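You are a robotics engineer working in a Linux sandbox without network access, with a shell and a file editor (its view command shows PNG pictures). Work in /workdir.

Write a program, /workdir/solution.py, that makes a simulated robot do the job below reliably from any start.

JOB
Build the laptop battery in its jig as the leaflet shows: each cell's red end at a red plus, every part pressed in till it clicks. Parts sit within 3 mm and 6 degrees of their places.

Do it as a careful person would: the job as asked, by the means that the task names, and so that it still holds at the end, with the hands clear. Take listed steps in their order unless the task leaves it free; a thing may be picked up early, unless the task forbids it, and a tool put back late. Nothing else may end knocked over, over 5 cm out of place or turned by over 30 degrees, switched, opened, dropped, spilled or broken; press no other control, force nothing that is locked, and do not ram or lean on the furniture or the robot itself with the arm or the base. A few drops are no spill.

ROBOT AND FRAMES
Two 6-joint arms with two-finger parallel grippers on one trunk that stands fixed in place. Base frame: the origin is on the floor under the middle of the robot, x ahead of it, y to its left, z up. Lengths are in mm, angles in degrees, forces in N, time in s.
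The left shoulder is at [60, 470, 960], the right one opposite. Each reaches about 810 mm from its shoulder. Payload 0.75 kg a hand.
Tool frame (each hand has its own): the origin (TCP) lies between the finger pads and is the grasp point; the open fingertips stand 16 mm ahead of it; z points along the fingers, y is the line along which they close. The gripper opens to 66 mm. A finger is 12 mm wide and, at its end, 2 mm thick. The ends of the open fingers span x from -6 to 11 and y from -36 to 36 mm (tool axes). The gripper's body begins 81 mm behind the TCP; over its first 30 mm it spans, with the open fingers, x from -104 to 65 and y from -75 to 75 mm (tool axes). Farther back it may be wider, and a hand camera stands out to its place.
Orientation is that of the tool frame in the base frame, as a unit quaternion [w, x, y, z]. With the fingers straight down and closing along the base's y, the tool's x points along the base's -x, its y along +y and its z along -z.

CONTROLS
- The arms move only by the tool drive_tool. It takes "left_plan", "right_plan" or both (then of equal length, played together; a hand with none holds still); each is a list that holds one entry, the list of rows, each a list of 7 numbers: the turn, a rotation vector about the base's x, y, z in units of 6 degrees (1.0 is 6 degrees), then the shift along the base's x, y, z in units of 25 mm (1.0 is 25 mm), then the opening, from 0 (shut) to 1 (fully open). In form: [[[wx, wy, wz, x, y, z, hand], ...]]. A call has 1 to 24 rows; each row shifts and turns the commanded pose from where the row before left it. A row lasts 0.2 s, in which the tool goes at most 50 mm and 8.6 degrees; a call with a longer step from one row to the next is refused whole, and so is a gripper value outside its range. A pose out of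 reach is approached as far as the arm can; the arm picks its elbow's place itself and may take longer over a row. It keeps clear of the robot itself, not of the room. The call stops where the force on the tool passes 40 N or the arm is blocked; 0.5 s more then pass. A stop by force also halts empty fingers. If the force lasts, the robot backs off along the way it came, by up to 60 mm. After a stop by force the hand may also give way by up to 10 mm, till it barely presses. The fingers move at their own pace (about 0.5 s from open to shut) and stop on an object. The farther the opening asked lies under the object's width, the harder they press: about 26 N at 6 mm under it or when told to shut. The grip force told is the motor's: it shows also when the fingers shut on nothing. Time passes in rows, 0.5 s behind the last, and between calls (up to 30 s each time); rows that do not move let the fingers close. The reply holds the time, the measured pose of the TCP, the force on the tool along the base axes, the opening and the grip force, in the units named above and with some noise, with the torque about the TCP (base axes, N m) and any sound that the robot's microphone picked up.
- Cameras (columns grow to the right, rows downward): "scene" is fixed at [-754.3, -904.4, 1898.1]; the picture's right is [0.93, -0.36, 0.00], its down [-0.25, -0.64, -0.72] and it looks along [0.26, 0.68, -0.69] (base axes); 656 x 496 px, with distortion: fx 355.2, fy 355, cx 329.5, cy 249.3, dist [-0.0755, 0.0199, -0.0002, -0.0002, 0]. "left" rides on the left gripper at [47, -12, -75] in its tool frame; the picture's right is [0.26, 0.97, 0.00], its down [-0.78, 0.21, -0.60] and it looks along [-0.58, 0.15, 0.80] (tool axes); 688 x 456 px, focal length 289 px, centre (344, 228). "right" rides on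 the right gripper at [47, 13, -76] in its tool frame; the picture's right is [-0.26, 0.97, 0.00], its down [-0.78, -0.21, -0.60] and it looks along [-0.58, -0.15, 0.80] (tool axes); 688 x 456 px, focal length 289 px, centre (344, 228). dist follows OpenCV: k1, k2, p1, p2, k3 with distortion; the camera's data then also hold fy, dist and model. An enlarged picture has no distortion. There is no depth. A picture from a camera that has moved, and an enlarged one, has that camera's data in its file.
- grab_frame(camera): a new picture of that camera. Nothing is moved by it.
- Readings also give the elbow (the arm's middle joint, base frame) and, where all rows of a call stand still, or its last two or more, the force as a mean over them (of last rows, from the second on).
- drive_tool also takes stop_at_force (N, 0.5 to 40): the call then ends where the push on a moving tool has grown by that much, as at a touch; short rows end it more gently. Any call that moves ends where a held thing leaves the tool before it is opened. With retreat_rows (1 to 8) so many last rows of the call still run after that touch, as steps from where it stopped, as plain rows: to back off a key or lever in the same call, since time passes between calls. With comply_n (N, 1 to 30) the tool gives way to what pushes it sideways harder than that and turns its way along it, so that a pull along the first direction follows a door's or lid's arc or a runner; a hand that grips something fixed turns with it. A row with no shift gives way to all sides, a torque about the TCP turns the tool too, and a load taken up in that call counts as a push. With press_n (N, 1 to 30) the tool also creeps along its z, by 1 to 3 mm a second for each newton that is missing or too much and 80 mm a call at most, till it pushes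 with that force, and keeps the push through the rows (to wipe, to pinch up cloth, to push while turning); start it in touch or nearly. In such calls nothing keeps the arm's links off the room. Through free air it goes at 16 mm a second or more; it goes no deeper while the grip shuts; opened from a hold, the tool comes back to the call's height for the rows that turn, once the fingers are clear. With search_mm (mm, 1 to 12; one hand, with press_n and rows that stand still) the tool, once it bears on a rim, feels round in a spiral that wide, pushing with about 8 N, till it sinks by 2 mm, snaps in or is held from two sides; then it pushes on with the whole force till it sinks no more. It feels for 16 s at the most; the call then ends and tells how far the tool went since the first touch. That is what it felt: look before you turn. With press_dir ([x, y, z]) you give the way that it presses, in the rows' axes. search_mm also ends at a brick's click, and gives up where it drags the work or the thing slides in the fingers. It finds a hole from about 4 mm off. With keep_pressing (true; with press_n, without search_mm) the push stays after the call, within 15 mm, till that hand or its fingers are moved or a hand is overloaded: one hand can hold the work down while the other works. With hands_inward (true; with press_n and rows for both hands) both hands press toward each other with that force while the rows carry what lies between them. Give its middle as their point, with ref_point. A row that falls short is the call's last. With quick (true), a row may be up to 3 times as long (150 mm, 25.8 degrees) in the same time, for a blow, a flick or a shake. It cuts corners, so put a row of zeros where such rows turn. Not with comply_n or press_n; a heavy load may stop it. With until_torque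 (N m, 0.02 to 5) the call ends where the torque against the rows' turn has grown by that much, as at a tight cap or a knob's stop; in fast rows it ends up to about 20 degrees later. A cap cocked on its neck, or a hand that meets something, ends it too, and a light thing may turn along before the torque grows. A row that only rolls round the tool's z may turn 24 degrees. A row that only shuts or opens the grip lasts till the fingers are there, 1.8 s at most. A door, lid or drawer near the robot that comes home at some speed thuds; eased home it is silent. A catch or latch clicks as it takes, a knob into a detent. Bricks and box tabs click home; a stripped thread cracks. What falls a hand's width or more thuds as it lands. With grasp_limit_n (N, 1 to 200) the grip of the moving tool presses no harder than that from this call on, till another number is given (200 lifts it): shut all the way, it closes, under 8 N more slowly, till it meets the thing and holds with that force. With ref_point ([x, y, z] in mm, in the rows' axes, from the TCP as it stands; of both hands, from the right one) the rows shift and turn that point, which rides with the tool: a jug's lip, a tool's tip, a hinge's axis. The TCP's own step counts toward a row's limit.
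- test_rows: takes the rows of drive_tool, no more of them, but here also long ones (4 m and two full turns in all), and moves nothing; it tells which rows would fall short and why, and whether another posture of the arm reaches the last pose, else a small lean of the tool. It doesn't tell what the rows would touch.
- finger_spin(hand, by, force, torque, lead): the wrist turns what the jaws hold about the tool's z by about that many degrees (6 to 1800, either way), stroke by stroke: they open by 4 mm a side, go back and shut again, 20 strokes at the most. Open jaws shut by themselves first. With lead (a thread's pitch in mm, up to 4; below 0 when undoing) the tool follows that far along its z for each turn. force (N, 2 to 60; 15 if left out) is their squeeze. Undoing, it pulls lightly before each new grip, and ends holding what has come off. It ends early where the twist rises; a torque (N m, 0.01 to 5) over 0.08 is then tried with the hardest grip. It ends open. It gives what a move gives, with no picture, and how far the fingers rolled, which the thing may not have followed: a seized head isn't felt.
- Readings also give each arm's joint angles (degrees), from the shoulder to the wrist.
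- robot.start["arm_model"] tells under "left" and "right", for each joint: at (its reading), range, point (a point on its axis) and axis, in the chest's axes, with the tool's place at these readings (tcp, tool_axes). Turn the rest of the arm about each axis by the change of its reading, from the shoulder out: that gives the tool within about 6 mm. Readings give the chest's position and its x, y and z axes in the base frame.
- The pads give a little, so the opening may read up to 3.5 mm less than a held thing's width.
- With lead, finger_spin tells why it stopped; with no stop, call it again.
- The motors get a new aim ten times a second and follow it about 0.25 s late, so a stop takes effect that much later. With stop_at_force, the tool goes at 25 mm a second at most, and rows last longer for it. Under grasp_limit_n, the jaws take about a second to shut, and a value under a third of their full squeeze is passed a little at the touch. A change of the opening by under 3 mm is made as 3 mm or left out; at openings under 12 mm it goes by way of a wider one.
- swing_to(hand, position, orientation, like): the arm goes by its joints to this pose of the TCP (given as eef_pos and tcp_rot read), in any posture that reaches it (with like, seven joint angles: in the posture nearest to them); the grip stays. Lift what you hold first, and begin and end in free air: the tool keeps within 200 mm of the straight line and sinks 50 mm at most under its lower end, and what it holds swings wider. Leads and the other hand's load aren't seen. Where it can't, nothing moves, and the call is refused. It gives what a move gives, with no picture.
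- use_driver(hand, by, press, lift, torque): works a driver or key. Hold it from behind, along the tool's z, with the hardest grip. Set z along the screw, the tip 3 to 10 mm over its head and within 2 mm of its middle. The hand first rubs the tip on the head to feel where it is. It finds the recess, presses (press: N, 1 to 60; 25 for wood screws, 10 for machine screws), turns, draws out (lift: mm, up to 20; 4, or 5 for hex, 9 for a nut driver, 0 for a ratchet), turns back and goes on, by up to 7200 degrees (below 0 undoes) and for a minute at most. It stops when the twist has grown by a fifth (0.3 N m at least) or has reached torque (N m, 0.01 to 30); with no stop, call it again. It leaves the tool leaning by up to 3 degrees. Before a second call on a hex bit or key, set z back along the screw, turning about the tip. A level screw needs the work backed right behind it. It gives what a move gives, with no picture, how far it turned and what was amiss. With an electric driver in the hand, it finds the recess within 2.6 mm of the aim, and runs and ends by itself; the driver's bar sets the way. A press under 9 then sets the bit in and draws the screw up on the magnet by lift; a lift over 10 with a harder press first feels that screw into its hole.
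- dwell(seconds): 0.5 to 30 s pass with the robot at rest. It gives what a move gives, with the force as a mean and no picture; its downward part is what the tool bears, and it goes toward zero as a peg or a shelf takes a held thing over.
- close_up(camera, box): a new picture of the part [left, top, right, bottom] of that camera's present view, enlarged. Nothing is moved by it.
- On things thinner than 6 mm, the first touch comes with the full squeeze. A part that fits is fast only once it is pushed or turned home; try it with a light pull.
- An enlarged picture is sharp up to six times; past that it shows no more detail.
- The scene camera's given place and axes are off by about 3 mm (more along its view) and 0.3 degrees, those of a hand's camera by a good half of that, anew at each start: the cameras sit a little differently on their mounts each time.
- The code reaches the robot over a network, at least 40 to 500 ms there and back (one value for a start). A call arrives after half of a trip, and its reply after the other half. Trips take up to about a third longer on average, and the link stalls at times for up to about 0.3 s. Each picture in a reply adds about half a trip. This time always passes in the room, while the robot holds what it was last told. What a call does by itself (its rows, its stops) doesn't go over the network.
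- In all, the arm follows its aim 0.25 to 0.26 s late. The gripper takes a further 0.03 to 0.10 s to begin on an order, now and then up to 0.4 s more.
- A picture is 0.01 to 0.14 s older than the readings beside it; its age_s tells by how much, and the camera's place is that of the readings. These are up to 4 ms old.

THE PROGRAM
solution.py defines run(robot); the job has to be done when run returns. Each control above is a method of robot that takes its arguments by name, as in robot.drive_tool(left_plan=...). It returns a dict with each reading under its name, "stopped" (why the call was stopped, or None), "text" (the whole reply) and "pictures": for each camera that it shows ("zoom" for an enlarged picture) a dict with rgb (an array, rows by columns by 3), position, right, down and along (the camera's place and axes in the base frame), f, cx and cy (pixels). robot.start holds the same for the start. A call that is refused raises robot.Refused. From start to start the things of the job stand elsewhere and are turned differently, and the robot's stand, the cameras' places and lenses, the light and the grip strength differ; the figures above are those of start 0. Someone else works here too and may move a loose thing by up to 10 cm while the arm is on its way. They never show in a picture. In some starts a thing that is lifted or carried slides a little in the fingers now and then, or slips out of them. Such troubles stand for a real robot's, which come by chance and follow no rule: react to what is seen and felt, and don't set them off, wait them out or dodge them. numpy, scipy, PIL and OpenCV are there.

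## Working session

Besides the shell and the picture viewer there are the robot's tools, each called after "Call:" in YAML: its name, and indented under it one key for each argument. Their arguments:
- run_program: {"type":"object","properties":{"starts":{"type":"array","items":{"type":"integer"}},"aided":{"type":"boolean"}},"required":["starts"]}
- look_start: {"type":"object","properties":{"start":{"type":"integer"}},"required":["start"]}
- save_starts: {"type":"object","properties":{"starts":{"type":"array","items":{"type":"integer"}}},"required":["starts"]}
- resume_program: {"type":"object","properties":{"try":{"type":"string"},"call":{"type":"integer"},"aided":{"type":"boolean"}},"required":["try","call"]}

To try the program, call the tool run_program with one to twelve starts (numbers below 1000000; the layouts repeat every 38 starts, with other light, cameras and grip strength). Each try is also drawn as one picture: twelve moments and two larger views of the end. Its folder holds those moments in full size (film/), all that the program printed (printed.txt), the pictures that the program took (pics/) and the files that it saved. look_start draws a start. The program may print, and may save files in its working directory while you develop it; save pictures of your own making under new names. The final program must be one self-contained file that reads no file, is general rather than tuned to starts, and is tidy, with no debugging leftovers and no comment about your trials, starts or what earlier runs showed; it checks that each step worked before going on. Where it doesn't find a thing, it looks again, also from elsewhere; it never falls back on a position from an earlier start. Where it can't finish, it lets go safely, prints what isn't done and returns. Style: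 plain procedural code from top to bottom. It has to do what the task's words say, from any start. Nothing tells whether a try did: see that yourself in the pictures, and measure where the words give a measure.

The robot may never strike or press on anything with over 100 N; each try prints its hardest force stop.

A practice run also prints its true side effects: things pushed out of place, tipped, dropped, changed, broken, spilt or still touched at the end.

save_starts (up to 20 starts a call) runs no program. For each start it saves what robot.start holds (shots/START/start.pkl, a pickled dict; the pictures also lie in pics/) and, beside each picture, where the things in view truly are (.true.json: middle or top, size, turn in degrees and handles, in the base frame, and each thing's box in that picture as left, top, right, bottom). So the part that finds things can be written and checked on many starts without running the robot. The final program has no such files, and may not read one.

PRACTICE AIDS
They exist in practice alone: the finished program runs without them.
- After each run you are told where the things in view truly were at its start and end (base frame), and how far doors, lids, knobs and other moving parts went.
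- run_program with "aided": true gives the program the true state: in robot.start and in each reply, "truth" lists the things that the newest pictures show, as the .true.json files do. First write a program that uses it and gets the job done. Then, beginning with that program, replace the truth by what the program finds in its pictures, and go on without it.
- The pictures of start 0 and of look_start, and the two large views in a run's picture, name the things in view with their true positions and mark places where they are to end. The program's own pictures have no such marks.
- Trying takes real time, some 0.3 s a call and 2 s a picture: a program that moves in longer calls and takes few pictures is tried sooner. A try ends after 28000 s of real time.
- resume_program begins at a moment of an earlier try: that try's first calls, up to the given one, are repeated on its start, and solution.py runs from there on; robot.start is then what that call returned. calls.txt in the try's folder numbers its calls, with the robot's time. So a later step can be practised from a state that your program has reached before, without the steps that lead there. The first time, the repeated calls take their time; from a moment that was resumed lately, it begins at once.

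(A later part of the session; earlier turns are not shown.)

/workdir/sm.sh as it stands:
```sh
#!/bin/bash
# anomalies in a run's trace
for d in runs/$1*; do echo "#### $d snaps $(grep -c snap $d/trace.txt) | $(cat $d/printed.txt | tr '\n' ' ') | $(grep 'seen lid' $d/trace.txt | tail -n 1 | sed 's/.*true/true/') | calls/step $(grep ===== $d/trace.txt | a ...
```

```bash
cd /workdir && ./sm.sh 040 | head -120; wc -l src/*.py; cat build.sh; grep -n "trace" src/*.py | wc -l
```

```text
#### runs/040_start114 snaps 11 | The battery is built.  | true [0, 0, 19] -90.0/0 | calls/step 127 71 57 74 71 68 57 66 70 55 58 
35        look l [  8.  35.  82.  -4.  79. -88.] share 0.45 seen 11 sur 0.3 [ 0.07 -0.01 -0.01 -0.26  0.55 -0.54] BADLOOK
58    GONE plate [-157.25  -98.04    1.26] -0.24418604651162787
282        look r [ 43.  40. 103.  94.  49.  78.] share 1.00 seen 34 sur 0.4 [ 0.02 -0.04  0.01  0.13  0.07  0.25] BADLOOK
303        look l [ -44.   49.   69.  -41.   73. -114.] share 0.96 seen 23 sur 0.2 [-0.    0.   -0.01 -0.05 -0.06 -0.03] BADLOOK
470        look l [-41.  29.  96.   8.  74. 139.] share 1.00 seen 26 sur 0.2 [ 0.01 -0.02  0.02  0.2   0.07 -0.04] BADLOOK
599        look l [ -14.   26.  105.   29.   43. -110.] share 1.00 seen 21 sur 0.4 [-0.02 -0.    0.02  0.12 -0.21  0.11] BADLOOK
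#### runs/040_start121 snaps 11 | The battery is built.  | true [1, -1, 19] -90.0/0 | calls/step 110 169 55 47 72 65 66 68 43 53 53 
75        look l [-37.  47.  61. -31.  51. -23.] share 1.00 seen 23 sur 0.0 [ 0.    0.   -0.   -0.01  0.01 -0.  ] BADLOOK
90        look l [-37.  51.  58. -34.  49. -20.] share 1.00 seen 40 sur 0.0 [ 0.    0.   -0.01 -0.02  0.02  0.  ] BADLOOK
115        look r [ 15.  29. 111.   8.  73.  87.] share 0.00 seen 0 sur 0.0 [0. 0. 0. 0. 0. 0.] BADLOOK
117        look r [ 34.  31. 108.  -8.  75.  95.] share 1.00 seen 25 sur 1.2 [ 0.04  0.02  0.01 -0.13  0.36  0.04] BADLOOK
132        look r [ 41.  12. 138. -25.  36. 124.] share 1.00 seen 18 sur 0.0 [ 0.    0.    0.   -0.03  0.01  0.  ] BADLOOK
181 in 8.26855310303854
198 in 7.254097291219168
218 in 8.0886878613257
238 in 6.958075082457147
242 put down [-69.26  -0.45  28.83] [-68.95  -0.28  28.5 ]
#### runs/040_start122 snaps 11 | The battery is built.  | true [0, -1, 19] -90.0/0 | calls/step 129 76 53 42 55 58 82 65 51 68 137 
290 in 3.6860083544922486
431   !! [] stopped in row 5 (left hand): the held thing left the tool left [-72.94 172.42  34.35] [ 1.6 -2.7 -0.2]
614        look l [ -11.   21.  111.   -1.   67. -127.] share 0.77 seen 30 sur 0.0 [ 0.    0.   -0.   -0.02  0.02 -0.01] BADLOOK
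754        look r [ 43.  42.  77.  53.  74. 132.] share 0.92 seen 12 sur 0.5 [ 0.01  0.03  0.01 -0.16  0.03  0.06] BADLOOK
#### runs/040_start125 snaps 11 | The battery is built.  | true [1, 0, 19] -90.0/0 | calls/step 136 91 43 46 64 62 73 58 71 60 47 
#### runs/040_start126 snaps 11 | The battery is built.  | true [0, 1, 19] -90.0/0 | calls/step 142 76 47 49 60 61 68 60 59 72 69 
89        look r [ 50.  51.  82.  92.  50. 137.] share 0.96 seen 24 sur 0.2 [ 0.05 -0.02  0.01  0.15  0.18  0.05] BADLOOK
628        look l [ -2.  10. 134. -14.  50. -89.] share 0.00 seen 0 sur 0.0 [0. 0. 0. 0. 0. 0.] BADLOOK
706        look r [ 27.  57.  46.  -4.  77. -13.] share 0.90 seen 29 sur 1.5 [ 0.06  0.04  0.   -0.2   0.24  0.03] BADLOOK
717        look r [ 27.  58.  45.  -4.  77. -14.] share 0.86 seen 22 sur 1.4 [ 0.06  0.03 -0.01 -0.14  0.25  0.02] BADLOOK
#### runs/040_start127 snaps 11 | The battery is built.  | true [1, 0, 19] -90.0/0 | calls/step 111 90 51 42 61 66 54 61 60 58 98 
134        look r [ 42.  41. 106. 105.  57. 128.] share 1.00 seen 38 sur 0.1 [ 0.04 -0.01  0.02  0.07  0.14  0.05] BADLOOK
168 in 5.958142644581765
281 in 3.4106822974383393
662        look l [-28.  50.  61.  -9.  54.  22.] share 0.95 seen 22 sur 0.1 [ 0.    0.01 -0.01 -0.11  0.02 -0.05] BADLOOK
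670        look l [-28.  53.  57.  -9.  56.  22.] share 1.00 seen 11 sur 0.0 [ 0.    0.01 -0.   -0.05  0.01 -0.02] BADLOOK
722        look l [ -48.   51.   63.  -32.   45. -121.] share 0.78 seen 23 sur 0.7 [ 0.01 -0.02  0.06 -0.02  0.02 -0.16] BADLOOK
739        look l [ -48.   54.   62.  -33.   44. -120.] share 1.00 seen 23 sur 0.5 [ 0.02 -0.05  0.01  0.1   0.02 -0.14] BADLOOK
#### runs/040_start128 snaps 11 | The battery is built.  | true [1, 0, 19] -90.0/0 | calls/step 107 77 51 46 53 66 66 69 75 61 51 
173 in 3.378476751350145
228 in 4.038005093426756
418   !! [] stopped in row 5 (left hand): the held thing left the tool left [-50.33 178.92  38.82] [ 0.7  0.2 -0.3]
578 in 3.803369503637888
589 in 3.4705284498068463
#### runs/040_start129 snaps 11 | The battery is built.  | true [0, 0, 19] -90.0/0 | calls/step 134 78 49 47 58 69 58 57 82 67 53 
78        look r [19. 42. 77. -3. 61. 16.] share 0.91 seen 32 sur 0.1 [ 0.02  0.01 -0.01 -0.02  0.1   0.01] BADLOOK
86        look r [19. 43. 76. -3. 61. 15.] share 1.00 seen 21 sur 0.0 [-0.01  0.   -0.   -0.   -0.06 -0.01] BADLOOK
121 in 3.5461101237563373
161        look r [ 22.  26. 119.  18.  61.  33.] share 0.95 seen 40 sur 0.0 [-0.   -0.    0.   -0.05 -0.02 -0.  ] BADLOOK
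164        look r [ 51.  49.  89. 102.  46. 124.] share 0.97 seen 33 sur 0.2 [-0.02 -0.03 -0.02  0.12 -0.04 -0.02] BADLOOK
571   !! [] stopped in row 7 (left hand): the held thing left the tool left [ 69.3  338.95  34.01] [-1.42  0.48 -5.08]
638        look l [ -21.   12.  124.    1.   44. -120.] share 0.60 seen 20 sur 0.1 [ 0.01 -0.01 -0.    0.03  0.1  -0.12] BADLOOK
#### runs/040_start130 snaps 11 | The battery is built.  | true [0, 0, 19] -90.0/0 | calls/step 135 64 44 144 109 54 56 57 60 65 44 
66   !! [] stopped in row 23 (left hand): the held thing left the tool left [ -23.8  -164.41   67.99] [-3.58  4.26  2.52]
232 in 3.201505557798074
335 in 3.926967436609748
410   !! [] stopped in row 5 (left hand): the held thing left the tool left [ 38.   -32.18  75.45] [-5.2  6.2 -0.3]
588   !! [] stopped in row 3 (left hand): the held thing left the tool left [ 7.57 70.43 25.13] [ 1.7 -1.7  1.6]
790        look l [-27.  29.  86.  -7.  44. -42.] share 0.94 seen 16 sur 0.0 [-0.01  0.01  0.01 -0.03 -0.07  0.04] BADLOOK
#### runs/040_start131 snaps 11 | The battery is built.  | true [0, 0, 19] -90.0/0 | calls/step 99 74 50 45 63 54 62 88 61 63 95 
257 in 3.8715555160928443
463   !! [] stopped in row 5 (left hand): the held thing left the tool left [ 16.15 232.03  78.37] [ 3.1 -2.6 -0.2]
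#### runs/040_start132 snaps 11 | The battery is built.  | true [1, 0, 19] -90.0/0 | calls/step 127 104 42 83 59 51 63 60 55 63 76 
82        look l [-64.  34.  78. -10.  46. 127.] share 0.00 seen 0 sur 0.0 [0. 0. 0. 0. 0. 0.] BADLOOK
84        look l [-64.  38.  76. -10.  44. 126.] share 0.00 seen 0 sur 0.0 [0. 0. 0. 0. 0. 0.] BADLOOK
98        look l [-65.  43.  73. -10.  43. 125.] share 0.83 seen 29 sur 0.4 [-0.01 -0.03  0.05  0.13  0.14  0.08] BADLOOK
155        look r [ 30.  26. 107.  -1.  48. 126.] share 1.00 seen 37 sur 0.1 [-0.   -0.01 -0.    0.08  0.01 -0.04] BADLOOK
157        look r [ 36.  32. 116.  87.  51. 141.] share 0.95 seen 21 sur 1.3 [-0.02 -0.04 -0.1   0.51 -0.26  0.02] BADLOOK
266 in 3.082321671981021
293        look r [ 48.  36.  95.  61.  41. 107.] share 1.00 seen 19 sur 0.0 [-0.    0.   -0.    0.01 -0.01 -0.05] BADLOOK
311        look l [-42.  43.  93. -68.  59. -81.] share 1.00 seen 13 sur 0.4 [ 0.   -0.01  0.02  0.13  0.02 -0.03] BADLOOK
712        look l [-21.  36.  82. -22.  33.  37.] share 1.00 seen 28 sur 0.1 [ 0.01  0.02 -0.01 -0.12  0.03 -0.04] BADLOOK
717        look l [-36.  61.  56.  52.  20. -46.] share 1.00 seen 17 sur 0.5 [ 0.02  0.01 -0.02 -0.17  0.08 -0.18] BADLOOK
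727 draw [181.5  112.32   6.16] [-68.7  30.1  -0. ] True
#### runs/040_start133 snaps 11 | The battery is built.  | true [0, 0, 19] -90.0/0 | calls/step 115 100 38 46 62 59 67 63 62 65 82 
120        look r [ 30.  27. 115.  39.  57. 121.] share 1.00 seen 23 sur 0.3 [ 0.01 -0.01  0.01  0.1   0.15 -0.04] BADLOOK
170 in 4.0491608456422465
187 in 5.029770010193874
  177 src/a_geometry.py
  237 src/b_arm.py
  139 src/c_models.py
  153 src/d_vision.py
  268 src/e_look.py
  337 src/f_find.py
  222 src/g_plan.py
  354 src/h_handle.py
   83 src/i_main.py
 1970 total
#!/bin/bash
cat "$@" > solution.py && python -c "import ast;ast.parse(open('solution.py').read())"
32
```

```bash
cd /workdir && cat src/a_geometry.py src/b_arm.py src/c_models.py
```

```text
import itertools
import re

import cv2
import numpy as np
from scipy.spatial.transform import Rotation

UP = np.array([0.0, 0.0, 1.0])


# ---------------------------------------------------------------- poses

def turn(v):
    return Rotation.from_rotvec(v).as_matrix()


def turn_of(R):
    return Rotation.from_matrix(R).as_rotvec()


def euler(axes, degrees):
    return Rotation.from_euler(axes, degrees, degrees=True).as_matrix()


def frame(R=np.eye(3), p=(0, 0, 0)):
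    T = np.zeros(np.broadcast_shapes(np.shape(R)[:-2], np.shape(p)[:-1]) + (4, 4))
    T[..., :3, :3], T[..., :3, 3], T[..., 3, 3] = R, p, 1
    return T


def inv(T):
    return np.linalg.inv(T)


def apply(T, X):
    """The points X moved by the pose T, or by each of several poses."""
    X = np.asarray(X, float)
    return X @ np.swapaxes(T[..., :3, :3], -1, -2) + (T[..., None, :3, 3] if X.ndim > 1 else T[..., :3, 3])


def pose_of(d):
    """The pose given by six numbers: a rotation vector and a shift."""
    return frame(turn(d[..., :3]), d[..., 3:])


def numbers_of(T):
    return np.concatenate([turn_of(T[..., :3, :3]), T[..., :3, 3]], -1)


def shifted(T, by):
    return frame(p=by) @ T


def backed(T, mm):
    return T @ frame(p=-mm * UP)


def gap(A, B):
    """How far two poses lie apart, in mm and in degrees."""
    d = numbers_of(inv(A) @ B)
    return np.linalg.norm(d[..., 3:], axis=-1), np.degrees(np.linalg.norm(d[..., :3], axis=-1))


def between(A, B, shares):
    d = np.outer(shares, numbers_of(inv(A) @ B))
    return A @ pose_of(d)


def unit(v):
    return v / np.maximum(np.linalg.norm(v, axis=-1, keepdims=True), 1e-9)


def doubt(degrees, mm):
    """The covariance of a pose that may be off by about so much about and along each axis."""
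    return np.diag(np.r_[np.radians(np.broadcast_to(degrees, 3)), np.broadcast_to(mm, 3)] ** 2)


# ---------------------------------------------------------------- solids

def loft(a, b, drawn=True):
    """A convex solid between two rings of points: its bounding planes and its edges with their two faces."""
    a, b = np.array(a, float), np.array(b, float)
    a2, b2 = np.roll(a, -1, 0), np.roll(b, -1, 0)
    middle = (a.mean(0) + b.mean(0)) / 2
    normals = unit(np.vstack([np.cross(b2 - a, b - a2), np.cross(a, a2).sum(0), np.cross(b, b2).sum(0)]))
    on = np.vstack([(a + b + a2 + b2) / 4, a.mean(0), b.mean(0)])
    normals *= np.sign(((on - middle) * normals).sum(1))[:, None]
    side, caps = normals[:-2], [np.tile(n, (len(a), 1)) for n in normals[-2:]]
    edges = np.vstack([np.stack([a, a2, side, caps[0]], 1), np.stack([b, b2, side, caps[1]], 1),
                       np.stack([a, b, side, np.roll(side, 1, 0)], 1)])
    return {"planes": np.c_[normals, (normals * on).sum(1)], "edges": edges if drawn else edges[:0],
            "corners": np.vstack([a, b])}


def ring(outline, axis, level):
    return np.insert(np.array(outline, float), axis, level, axis=1)


def prism(outline, axis, low, high, drawn=True):
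    return loft(ring(outline, axis, low), ring(outline, axis, high), drawn)


def rectangle(x, y):
    return [(x[0], y[0]), (x[1], y[0]), (x[1], y[1]), (x[0], y[1])]


def circle(r, n=20, centre=(0, 0)):
    t = np.arange(n) * 2 * np.pi / n
    return np.c_[np.cos(t), np.sin(t)] * r + centre


def box(x, y, z, drawn=True):
    return prism(rectangle(x, y), 2, *z, drawn)


def decal(outline, axis, level, facing=1):
    """A flat printed shape: edges that hide nothing."""
    a = ring(outline, axis, level)
    n = np.tile(np.eye(3)[axis] * facing, (len(a), 1))
    return {"planes": None, "edges": np.stack([a, np.roll(a, -1, 0), n, n], 1), "corners": a}


def moved(solids, T):
    out = []
    for s in solids:
        e = s["edges"] @ T[:3, :3].T
        e[:, :2] += T[:3, 3]
        planes = s["planes"]
        if planes is not None:
            n = planes[:, :3] @ T[:3, :3].T
            planes = np.c_[n, planes[:, 3] + n @ T[:3, 3]]
        out.append({"planes": planes, "edges": e, "corners": apply(T, s["corners"])})
    return out


def hidden(X, eye, solids, grow=-0.05):
    """Which of the points X are hidden from the eye by the solids."""
    out = np.zeros(len(X), bool)
    d = X - eye
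    for s in solids:
        if s["planes"] is None:
            continue
        n = s["planes"][:, :3]
        room = s["planes"][:, 3] + grow - n @ eye
        speed = d @ n.T
        t = room / np.where(np.abs(speed) < 1e-9, 1e-9, speed)
        enter = np.where(speed < 0, t, 0).max(1)
        leave = np.where(speed >= 0, t, 1).min(1)
        out |= np.maximum(enter, 0) < np.minimum(leave, 1)
    return out


def clearance(X, solids, most=12.0):
    """For each point about how far it lies outside the solids; below zero if inside one."""
    flat = X.reshape(-1, 3)
    out = np.full(len(flat), float(most))
    low, high = flat.min(0, initial=np.inf), flat.max(0, initial=-np.inf)
    for s in solids:
        a, b = s["corners"].min(0) - most, s["corners"].max(0) + most
        if s["planes"] is None or (a > high).any() or (b < low).any():
            continue
        near = np.flatnonzero((flat[:, 2] < b[2]) & (flat[:, 1] > a[1]) & (flat[:, 1] < b[1])
                              & (flat[:, 0] > a[0]) & (flat[:, 0] < b[0]))
        out[near] = np.minimum(out[near], (flat[near] @ s["planes"][:, :3].T - s["planes"][:, 3]).max(1))
    return out.reshape(X.shape[:-1])


def skin(solids, step):
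    """Points about a step apart on the edges and the side faces of the solids."""
    points = []
    for s in solids:
        a, b = np.split(s["corners"], 2)
        for p, q, r, t in zip(a, np.roll(a, -1, 0), b, np.roll(b, -1, 0)):
            for u in np.linspace(0, 1, 2 + int(np.linalg.norm(r - p) / step)):
                start, end = p + u * (r - p), q + u * (t - q)
                points.append(np.linspace(start, end, 1 + int(np.linalg.norm(end - start) / step), endpoint=False))
    return np.vstack(points)


# ---------------------------------------------------------------- arms
# All work is done in the jig's frame: origin on the board under the middle of the shell, x toward the
# connector's pocket, z up. Each arm learns from its pictures where its readings put it in that frame.

GIVE = np.array([0.3, 0.16, 0.15, 0.55, 0.55, 0.55])      # degrees a joint yields for each N m
STICK = np.array([0.31, 0.8, 0.42, 0.13, 0.08, 0.3])      # degrees a joint stays behind its aim
RUN_UP = np.array([0.3, 0.3, 0.5, 0.6, 0.5, 0.8])         # degrees a joint needs to get going
WEIGHT = np.array([6.3, 3.8, 1.0])                        # N m of upper arm, forearm and hand when level
JOINT_ERROR = np.array([1.5, 0.8, 1.0, 2.8, 1.8, 3.2])    # degrees a joint may truly be off its reading
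DRIFT = doubt(0.1, 0.3)                                   # what those errors leave unexplained
WIDEST = 66.0
TIP = 15.9                                                # how far the fingertips stand ahead of the TCP
TIPS = np.array([3.5, 0, TIP])                            # their middle in the tool's frame


def new_arm(start, hand):
    model = start["arm_model"][hand]
    points = np.array(model["point"] + [model["tcp"]])[[1, 3, 5, 7]] + start["chest position"]
    spans = np.diff(points, axis=0)
    lengths = np.linalg.norm(spans, axis=1)
    mirror = model["axis"][0][2]
    heading = np.radians(model["at"][0] * mirror)
    slant = np.degrees(np.arctan2(spans[0] @ (np.cos(heading), np.sin(heading), 0), spans[0, 2]))
    limits = np.delete(np.array(model["range"]), 2, axis=0)
    low, high = limits[:, 0] + 8, limits[:, 1] - 8
    low[2:5], high[1], high[3] = (26, -135, 14), limits[1, 1] - 2.5, 135
    errors = np.zeros((18, 18))
    errors[:6, :6], errors[6:12, 6:12], errors[12:, 12:] = doubt((0.6, 0.6, 8), (60, 60, 6)), np.diag(JOINT_ERROR ** 2), DRIFT
    arm = {"hand": hand, "shoulder": points[0], "lengths": lengths, "bend": slant - model["at"][1],
           "signs": np.array([mirror, 1, 1, mirror, 1, mirror]), "low": low, "high": high,
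           "play": np.zeros(6), "opening": WIDEST, "base": frame(p=(-420, 0, -748)),
           "errors": np.zeros(18), "doubt": errors, "gains": np.ones(3), "holds": None, "clicks": 0}
    take_readings(arm, start)
    arm["seen_at"] = arm["q"]
    return arm


def link_axes(arm, q):
    """The directions of upper arm, forearm and tool, and the tool's rotation, for joint angles in degrees."""
    upper = euler("ZY", np.stack([q[..., 0], q[..., 1] + arm["bend"]], -1))
    fore = euler("ZY", np.stack([q[..., 0], q[..., 1] + q[..., 2]], -1))
    tool = fore @ euler("ZYZ", q[..., 3:])
    return np.stack([upper[..., 2], fore[..., 2], tool[..., 2]], -2), tool


def forward(arm, q):
    axes, R = link_axes(arm, q)
    return frame(R, arm["shoulder"] + arm["lengths"] @ axes)


def backward(arm, T):
    """The joint angles for tool poses; a pose that is too far away gives a straight elbow."""
    upper, fore, tool = arm["lengths"]
    x, y, z = np.moveaxis(T[..., :3, 3] - tool * T[..., :3, 2] - arm["shoulder"], -1, 0)
    fold = np.arccos(np.clip((x * x + y * y + z * z - upper ** 2 - fore ** 2) / (2 * upper * fore), -1, 1))
    slant = np.arctan2(np.hypot(x, y), z) - np.arctan2(fore * np.sin(fold), upper + fore * np.cos(fold))
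    heading = np.arctan2(y, x)
    W = np.swapaxes(euler("ZY", np.degrees(np.stack([heading, slant + fold], -1))), -1, -2) @ T[..., :3, :3]
    q = np.stack([heading, slant, fold, np.arctan2(W[..., 1, 2], W[..., 0, 2]),
                  np.arccos(np.clip(W[..., 2, 2], -1, 1)), np.arctan2(W[..., 2, 1], -W[..., 2, 0])], -1)
    return np.degrees(q) + np.array([0, -1, 1, 0, 0, 0]) * arm["bend"]


def jacobian(arm, q):
    """Turn (rad) and shift (mm) of the tool along the base's axes for a degree of each joint."""
    T, moves = forward(arm, q), forward(arm, q + 0.01 * np.eye(6))
    return np.c_[turn_of(moves[:, :3, :3] @ T[:3, :3].T), moves[:, :3, 3] - T[:3, 3]].T / 0.01


def sag(arm, q):
    """How far each joint hangs from its aim under the arm's weight."""
    energy = link_axes(arm, q + np.vstack([np.zeros(6), 0.01 * np.eye(6)]))[0][..., 2] @ WEIGHT
    return -GIVE * np.degrees(energy[1:] - energy[0]) / 0.01


def take_readings(arm, reply):
    """Note the opening and the joint angles, sharpened by the more finely given pose of the tool."""
    hand = arm["hand"]
    q = np.delete(np.array(reply[hand + "_joint angles"]), 2) * arm["signs"]
    read = frame(Rotation.from_quat(np.roll(reply[hand + "_tcp_rot"], -1)).as_matrix(), reply[hand + "_eef_pos"])
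    T = forward(arm, q)
    miss = np.r_[turn_of(read[:3, :3] @ T[:3, :3].T), read[:3, 3] - T[:3, 3]]
    weights = np.r_[[1200] * 3, [12] * 3]
    J = jacobian(arm, q) * weights[:, None]
    arm["q"] = q + np.linalg.solve(J.T @ J + 600 * np.eye(6), J.T @ (miss * weights))
    arm["width"], arm["grip"] = reply[hand + "_width"], reply[hand + "_grip_force"]
    arm["force"] = np.array(reply.get(hand + "_mean force", reply[hand + "_contact_force"]))


def base_pose(arm):
    return pose_of(arm["errors"][:6]) @ arm["base"]


def tool_pose(arm, q=None, errors=None):
    """Where the tool truly is in the jig's frame."""
    q = arm["q"] if q is None else q
    e = arm["errors"] if errors is None else errors
    return pose_of(e[..., :6]) @ arm["base"] @ forward(arm, q + e[..., 6:12]) @ pose_of(e[..., 12:])


def joints_for(arm, T):
    """The readings at which the tool truly stands at T."""
    e = arm["errors"]
    return backward(arm, inv(base_pose(arm)) @ T @ inv(pose_of(e[12:]))) - e[6:12]


def reach_to(arm, point):
    return np.linalg.norm((apply(base_pose(arm), arm["shoulder"]) - point)[:2])


def strain(arm, q):
    """How awkward postures are: nothing well within the joints' ranges, infinite outside them."""
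    room = np.minimum(q - arm["low"], arm["high"] - q)
    return np.where((room > 0).all(-1), (np.clip(1 - room / (22, 12, 22, 22, 22, 22), 0, 1) ** 2).sum(-1), np.inf)


def carry(arm):
    if arm["holds"]:
        arm["holds"]["T"] = tool_pose(arm) @ arm["grasp"]


def listen(arm, reply):
    """Count the clicks that were heard."""
    arm["clicks"] += len(re.findall(r"snap|click", " ".join(re.findall(r"heard.*", reply["text"]))))


def clicks_heard(arms):
    return sum(arm["clicks"] for arm in arms)


def take_replies(arm, replies):
    """Note the readings and the sounds. Tells why the move was stopped, if it was."""
    for each in (arm["other"], arm):
        take_readings(each, replies[-1])
        carry(each)
    for reply in replies:
        listen(arm, reply)
    trace("replies", arm, replies)
    return replies[-1]["stopped"]


def drive(robot, arm, aims, **options):
    """Lead the motors' aims through these joint angles and wait for the arm to come to rest."""
    poses = forward(arm, np.array(aims))
    steps = np.c_[np.degrees(turn_of(poses[1:, :3, :3] @ np.swapaxes(poses[:-1, :3, :3], 1, 2))),
                  np.diff(poses[:, :3, 3], axis=0)]
    rows = []
    for step in steps:
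        pieces = 1 + int(max(np.linalg.norm(step[:3]) / 8.4, np.linalg.norm(step[3:]) / 48))
        rows += [step / pieces / (6, 6, 6, 25, 25, 25)] * pieces
    rows = [[*map(float, row), arm["opening"] / WIDEST] for row in rows + [np.zeros(6)] * 3]
    replies = []
    while rows and not (replies and replies[-1]["stopped"]):
        replies.append(robot.drive_tool(**{arm["hand"] + "_plan": [rows[:24]]}, **options))
        rows = rows[24:]
    return take_replies(arm, replies)


def follow(robot, arm, path, **options):
    """Take the joints along a path, aiming ahead of them by their sag and their friction."""
    before, play = arm["q"], arm["play"]
    aims = [before - sag(arm, before) + play]
    for q, step in zip(path, np.diff([before, *path], axis=0)):
        play = np.clip(play + STICK * step / 0.05, -STICK, STICK)
        aims.append(q - sag(arm, q) + play)
    stopped = drive(robot, arm, aims, **options)
    slack = np.clip(aims[-1] + sag(arm, arm["q"]) - arm["q"], -STICK, STICK)
    dragged = (np.abs(arm["q"] - before) > 0.06) & (np.abs(play) > 0.99 * STICK)
    arm["play"] = np.where(dragged, play, slack)
    if stopped:
        arm["play"] = sag(arm, arm["q"])
    return stopped


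def line(arm, start, goal, mm=30.0):
    """The joint path that takes the tool straight from one pose to another, so many mm a row."""
    far, turned = gap(start, goal)
    rows = 1 + int(max(far / mm, turned * 4 / mm))
    return joints_for(arm, between(start, goal, np.arange(1, rows + 1) / rows))


def move(robot, arm, goal, mm=20.0, **options):
    return follow(robot, arm, line(arm, tool_pose(arm), goal, mm), **options)


def swing(robot, arm, q, play):
    """Set the motors' aims outright, which is finer than rows are, to lie beyond the joint angles q by play."""
    before, aim = arm["q"] - sag(arm, arm["q"]) + arm["play"], q - sag(arm, q) + play
    T = forward(arm, aim)
    try:
        reply = robot.swing_to(hand=arm["hand"], position=T[:3, 3].tolist(),
                               orientation=np.roll(Rotation.from_matrix(T[:3, :3]).as_quat(), 1).tolist(),
                               like=np.insert(aim * arm["signs"], 2, 0).tolist())
        stopped = take_replies(arm, [reply])
    except robot.Refused:
        trace("refused", arm, aim)
        stopped = drive(robot, arm, [before, aim])
    arm["play"] = sag(arm, arm["q"]) + (0 if stopped else aim - arm["q"])
    return stopped


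def rest(robot, arm):
    """Let the joints creep to a standstill."""
    take_replies(arm, [robot.dwell(seconds=0.5)])


def settle(robot, arm, goal, onward, within, size=20.0):
    """Rehearse the last stretch until the tool stops at goal, heading for onward. Tells the play to go on with."""
    q, way = joints_for(arm, goal), onward[:3, 3] - goal[:3, 3]
    step, way = (joints_for(arm, onward) - q) * 9 / np.linalg.norm(way), unit(way)
    sides, trim = np.where(step < 0, -1, 1), np.zeros(6)
    via = q - sides * np.maximum(np.abs(step), RUN_UP)
    for gain in (0.8, 0.5, 0.4, 0.3):
        swing(robot, arm, via, trim - sides * STICK)
        swing(robot, arm, q, trim + sides * STICK)
        rest(robot, arm)
        miss = numbers_of(inv(frame(p=goal[:3, 3])) @ tool_pose(arm) @ frame(goal[:3, :3].T))
        trace("settle", miss)
        if np.linalg.norm(np.r_[miss[:3] * size, miss[3:] - 0.6 * (miss[3:] @ way) * way]) < within:
            break
        trim = trim + gain * np.clip(q - arm["q"], -0.8, 0.8)
    return trim + sides * STICK


def pushing(arm, q, force):
    """The play beyond the joint angles q at which the fingertips push straight down with this force."""
    down = -force * UP
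    wrench = np.r_[np.cross(forward(arm, q)[:3, :3] @ TIPS, down), down]
    return GIVE * np.degrees(jacobian(arm, q).T @ wrench) / 1000


def set_fingers(robot, arm, opening):
    arm["opening"] = float(np.clip(opening, 0, WIDEST))
    rows = [[0, 0, 0, 0, 0, 0, arm["opening"] / WIDEST]] * 4
    return take_replies(arm, [robot.drive_tool(**{arm["hand"] + "_plan": [rows]})])


# ---------------------------------------------------------------- the jig, the parts and the hand

def shell_solids():
    solids = [box((-28, 28), (-117, 117), (-1, 3), False), box((28, 31), (-15.9, 15.9), (0, 8)),
              prism([(28, 0), (25, 0), (25, 11), (26, 12), (28, 12)], 1, -104.8, 104.8),
              prism([(46, 0), (42.8, 0), (42.8, 8), (44, 9), (46, 9)], 1, -15.9, 15.9)]
    a, b = 6.0, 1.7
    plus = np.array([(a, b), (b, b), (b, a), (-b, a), (-b, b), (-a, b),
                     (-a, -b), (-b, -b), (-b, -a), (b, -a), (b, -b), (a, -b)])
    for x, y, _ in PLUSES:
        solids += [decal(plus + (x, y), 2, 3), decal(rectangle((x - b, x + b), (y + 44 - a, y + 44 + a)), 2, 3)]
    for y in ((-104.8, -37.9), (-33.1, 33.1), (37.9, 104.8)):
        solids.append(prism([(-28, 0), (-25, 0), (-25, 11), (-26, 12), (-28, 12)], 1, *y))
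        solids += [prism([(x, 3), (x + 3, 3), (x + 3, 11), (x + 2, 12), (x + 1, 12), (x, 11)], 1, *y) for x in (-6, 16)]
    for s in (-1, 1):
        solids += [box((-28, 28), (s * 104.8, s * 117), (0, 12)), box((19, 25), (s * 60.4, s * 64), (3, 11)),
                   prism([(s * 19, 0), (s * 15.9, 0), (s * 15.9, 8), (s * 17, 9), (s * 19, 9)], 0, 28, 46),
                   prism(circle(2.7, 16, (0, s * 111)), 2, 12, 17)]
    return solids


def fixture_solids():
    """The board with the jig's corner blocks, the cells' cradles and the holders."""
    solids = [box((-105, 194.5), (-319.7, 319.7), (-8, 0))]
    for s in (-1, 1):
        solids += [box((-56, -24), (y + s * 2.4, y + s * 10.4), (0, 5.5)) for y in (-175, -225)]
        solids.append(box((45 + s * 2.9, 45 + s * 10.9), (-267, -183), (0, 5.5)))
        for t in (-1, 1):
            solids += [box((t * 10, t * 37), (s * 118.5, s * 127), (0, 8)),
                       box((t * 29.6, t * 37), (s * 95, s * 118.5), (0, 8))]
            solids += [box((x + s * 7.1, x + s * 11.9), (y + t * 20, y + t * 28), (0, 2.8))
                       for x in (-50, 0, 50) for y in (180, 270)]
    return solids


def finger_solids(width):
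    """The two fingers in the tool's frame, with only those edges that stand out against the background."""
    solids = []
    for s in (-1, 1):
        tip = ring(rectangle((-1.5, 8.6), (width / 2, width / 2 + 1)), 2, TIP)
        root = ring(rectangle((-24.1, 22), (width / 2 + 6, width / 2 + 28.2)), 2, -49.5)
        wedge = loft(tip * (1, s, 1), root * (1, s, 1))
        wedge["edges"] = wedge["edges"][[0, 1, 2, 8, 10]]
        y = s * (width / 2 + 6), s * (width / 2 + 24)
        solids += [wedge, prism(circle(10.5, 10, (18.3, -52.5)), 1, *y, False), box((-26, 26), y, (-81, -49.5), False)]
    return solids


PLUSES = np.array([(x, y - 22, 3) for x in (-15.5, 6.5) for y in (-71, 0, 71)])
SHELL, FIXTURES = shell_solids(), fixture_solids()
OUTLINE = [box((-28, 28), (-117, 117), (-1, 12), False), box((28, 46), (-19, 19), (-1, 9), False)]
TABLE = [box((-700, 700), (-900, 900), (-60, -8), False)]
BODY = [box((-28, 28), (-75, 75), (-120, -81), False), box((28, 66), (-28, 28), (-110, -69), False),
        box((-106, -28), (-40, 40), (-160, -88), False), box((-42, 42), (-42, 42), (-240, -120), False)]
STAND = [box((-250, 145), (-640, 640), (790, 885), False), box((0, 135), (400, 540), (880, 1010), False),
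         box((0, 135), (-540, -400), (880, 1010), False), box((700, 900), (-900, 900), (700, 1060), False)]

GREEN, RED, ORANGE, BLUE, LIGHT, DARK, GROUND, OTHER, COVERED = range(9)
BOARD_COLOUR = np.array([0.815, 1, 1.1])


def dots(colour, xs, ys, zs, normal):
    """Points of one colour on a face, each with the face's normal."""
    return [(x, y, z, *normal, colour) for x in xs for y in ys for z in zs]


def halo(x, y, z):
    """Points just outside a box of these half sizes, where the ground should show."""
    along = np.linspace(-0.8, 0.8, 4) * y
    return [dot for s in (-1, 1) for dot in (dots(GROUND, [s * (x + 6)], along, [0], (s, 0, 0))
                                             + dots(GROUND, [0], along, [s * (z + 6)], (0, 0, s))
                                             + dots(GROUND, [-x / 2, x / 2], [s * (y + 7)], [0], (0, s, 0)))]


def part_kinds():
    """Each part in its own frame, long along y: its shape, its colours, and the print that tells its way round.

    A grip is: closing axis, middle and half sizes of what is pinched, places along y, depths of the fingertips.
    "same" lists the turns that leave a part as it is. "rim" is the height over its seat at which it is free of
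    the shell and all that is in it, "drop" the greatest height from which it should be let go, and "proud" the
    height at which it rests until it is pressed. A part that fits closely lengthwise goes in with one end lower
    than the other by "tuck"."""
    round_, half_turn = circle(9, 24), euler("Z", [[0], [180]])
    cell = {"solids": [prism(round_, 1, -32.3, -22.4), prism(round_, 1, -22.4, 32.3)], "half": (9, 32.5, 9),
            "paint": [dot for x, z in round_[::2] for colour, ys in ((RED, (-30, -25)), (GREEN, (-19, -4, 12, 29)))
                      for dot in dots(colour, [x], ys, [z], (x / 9, 0, z / 9))],
            "key": GREEN, "rolls": (0,), "same": euler("Y", np.arange(0, 360, 15)[:, None]), "rim": 18, "drop": 7, "tuck": 8,
            "grips": [(0, (0, 0, 0), (9, 30, 2.5), (-20, -13, -6, 0, 6, 13, 20), (-2, -0.5, 1, 2.5, 4))]}
    plate = {"solids": [prism([(-2, -9), (2, -9), (2, 5.5), (1.2, 9.2), (-1.2, 9.2), (-2, 5.5)], 1, -20.1, 20.1)],
             "half": (2, 22, 9), "paint": dots(ORANGE, [0], range(-18, 19, 6), [9], UP), "key": ORANGE,
             "rolls": (0, 90), "same": half_turn, "rim": 18, "drop": 4,
             "grips": [(0, (0, 0, -1), (2, 20, 8), (-10, -5, 0, 5, 10), (-8, -6, -4, -2.5, 0, 3)),
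                       (1, (0, 0, 0), (2, 21, 9), (0,), (-2, -0.5, 1)),
                       (2, (0, 0, 0), (2, 20, 9), (-10, 0, 10), (-2, -0.5, 1))]}
    controller = {"solids": [box((-0.8, 0.8), (-60, 60), (-9, 9))]
                  + [box((-2.2, 2.2), (y - 6, y + 6), (-7, 7)) for y in (-32, 0, 32)], "half": (2.5, 60, 9),
                  "paint": [], "key": BLUE, "rolls": (90, 0), "same": half_turn, "rim": 9, "drop": 4,
                  "print": ((-0.8, 44.3, 2), (0, 3.2, 0), (0, 0, 3.2), (-1, 0, 0)), "flip": frame(euler("X", 180)), "tuck": 12,
                  "grips": [(2, (0, 0, 0), (1.5, 60, 9), range(-48, 49, 12), (-2.2, -1.2, -0.2, 0.8, 1.6, 2.2, 4))]
                  + [(0, (0, y, 0), (2.5, 6, 7), (-3, 0, 3), (-6, -4.5, -3, -1.5, 1, 4)) for y in (-32, 0, 32)]}
    connector = {"solids": [box((-5.4, 5.4), (-15.4, 15.4), (-8.4, 8.4))], "half": (5.5, 15.5, 8.5), "paint": [],
                 "key": LIGHT, "rolls": (90, 0), "same": half_turn,
                 "print": ((0, 0, 8.5), (0, 11, 0), (3, 0, 0), UP), "flip": frame(euler("Y", 180)), "rim": 18, "drop": 2,
                 "grips": [(axis, (0, 0, 0), (5.5, 15.5, 8.5), (0,) if axis == 1 else (-9, 0, 9), np.arange(-6, 5, 1.5))
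                           for axis in range(3)]}
    lid = {"solids": [box((-27.9, 27.9), (-116.9, 116.9), (-6.5, 6.5)), decal(rectangle((-22, 22), (-75, 75)), 2, 6.5)],
           "half": (28, 117, 6.5), "key": DARK, "rolls": (0, 180),
           "paint": dots(DARK, (-22, 0, 22), (-110, -83, 83, 110), [6.5], UP)
           + dots(LIGHT, (-18, 18), (-68, -40, -15, 10), [6.5], UP) + dots(LIGHT, [0], (-15, 71), [6.5], UP)
           + dots(DARK, (-22, 22), range(-110, 111, 22), [-6.5], -UP),
           "print": ((-15.5, 45, 6.5), (0, 22, 0), (2.5, 0, 0), UP), "flip": frame(euler("Z", 180)), "rim": 10, "drop": 3,
           "proud": 2,
           "grips": [(0, (0, 0, 0), (28, 117, 6.5), range(-60, 61, 15), (-1, 1, 3, 4.5))]}
    for s in (-1, 1):
        plate["solids"] += [box((-2, 2), (s * 20.1, s * 22), (-9, -0.8)),
                            decal(rectangle((-16.2, 16.2), (-7, 5.2)), 0, s * 2, s)]
        plate["paint"] += (dots(ORANGE, [s * 2], range(-18, 19, 6), [7.2], (s, 0, 0))
                           + dots(ORANGE, [s * 2], (-19, 19), (-3, 2), (s, 0, 0)))
        controller["paint"] += (dots(BLUE, [0], range(-50, 51, 20), [s * 9], (0, 0, s))
                                + dots(BLUE, [s * 0.8], (-56, -46, -21, -11, 11, 21, 46, 56), (-6, 6), (s, 0, 0))
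                                + dots(DARK, [s * 2.2], (-35, -29, -3, 3, 29, 35), (-3, 3), (s, 0, 0)))
        connector["paint"] += (dots(LIGHT, [s * 5.5], (-12, -4, 4, 12), (-5.5, 0, 5.5), (s, 0, 0))
                               + dots(LIGHT, (-2.5, 2.5), (-13.8, -7, 0, 7, 13.8), [s * 8.5], (0, 0, s)))
    kinds = {"cell": cell, "plate": plate, "controller": controller, "connector": connector, "lid": lid}
    for kind in kinds.values():
        kind["paint"] = np.array(kind["paint"] + halo(*kind["half"]), float)
        kind["half"] = np.array(kind["half"], float)
        kind["same"] = frame(kind.get("same", [np.eye(3)]))
    return kinds


KINDS = part_kinds()
STEPS = ([("controller", frame(p=(21.4, 0, 12))), ("connector", frame(p=(36.7, 0, 11.5)))]
         + [("plate", frame(euler("Z", 90), (-4.5, y, 12))) for y in (-35.5, 35.5)]
         + [("cell", frame(p=(x, y, 12))) for x in (6.5, -15.5) for y in (-71, 0, 71)]
         + [("lid", frame(p=(0, 0, 18.5)))])
COUNTS = {"lid": 1, "cell": 6, "plate": 2, "controller": 1, "connector": 1}      # the plainest to see first
```

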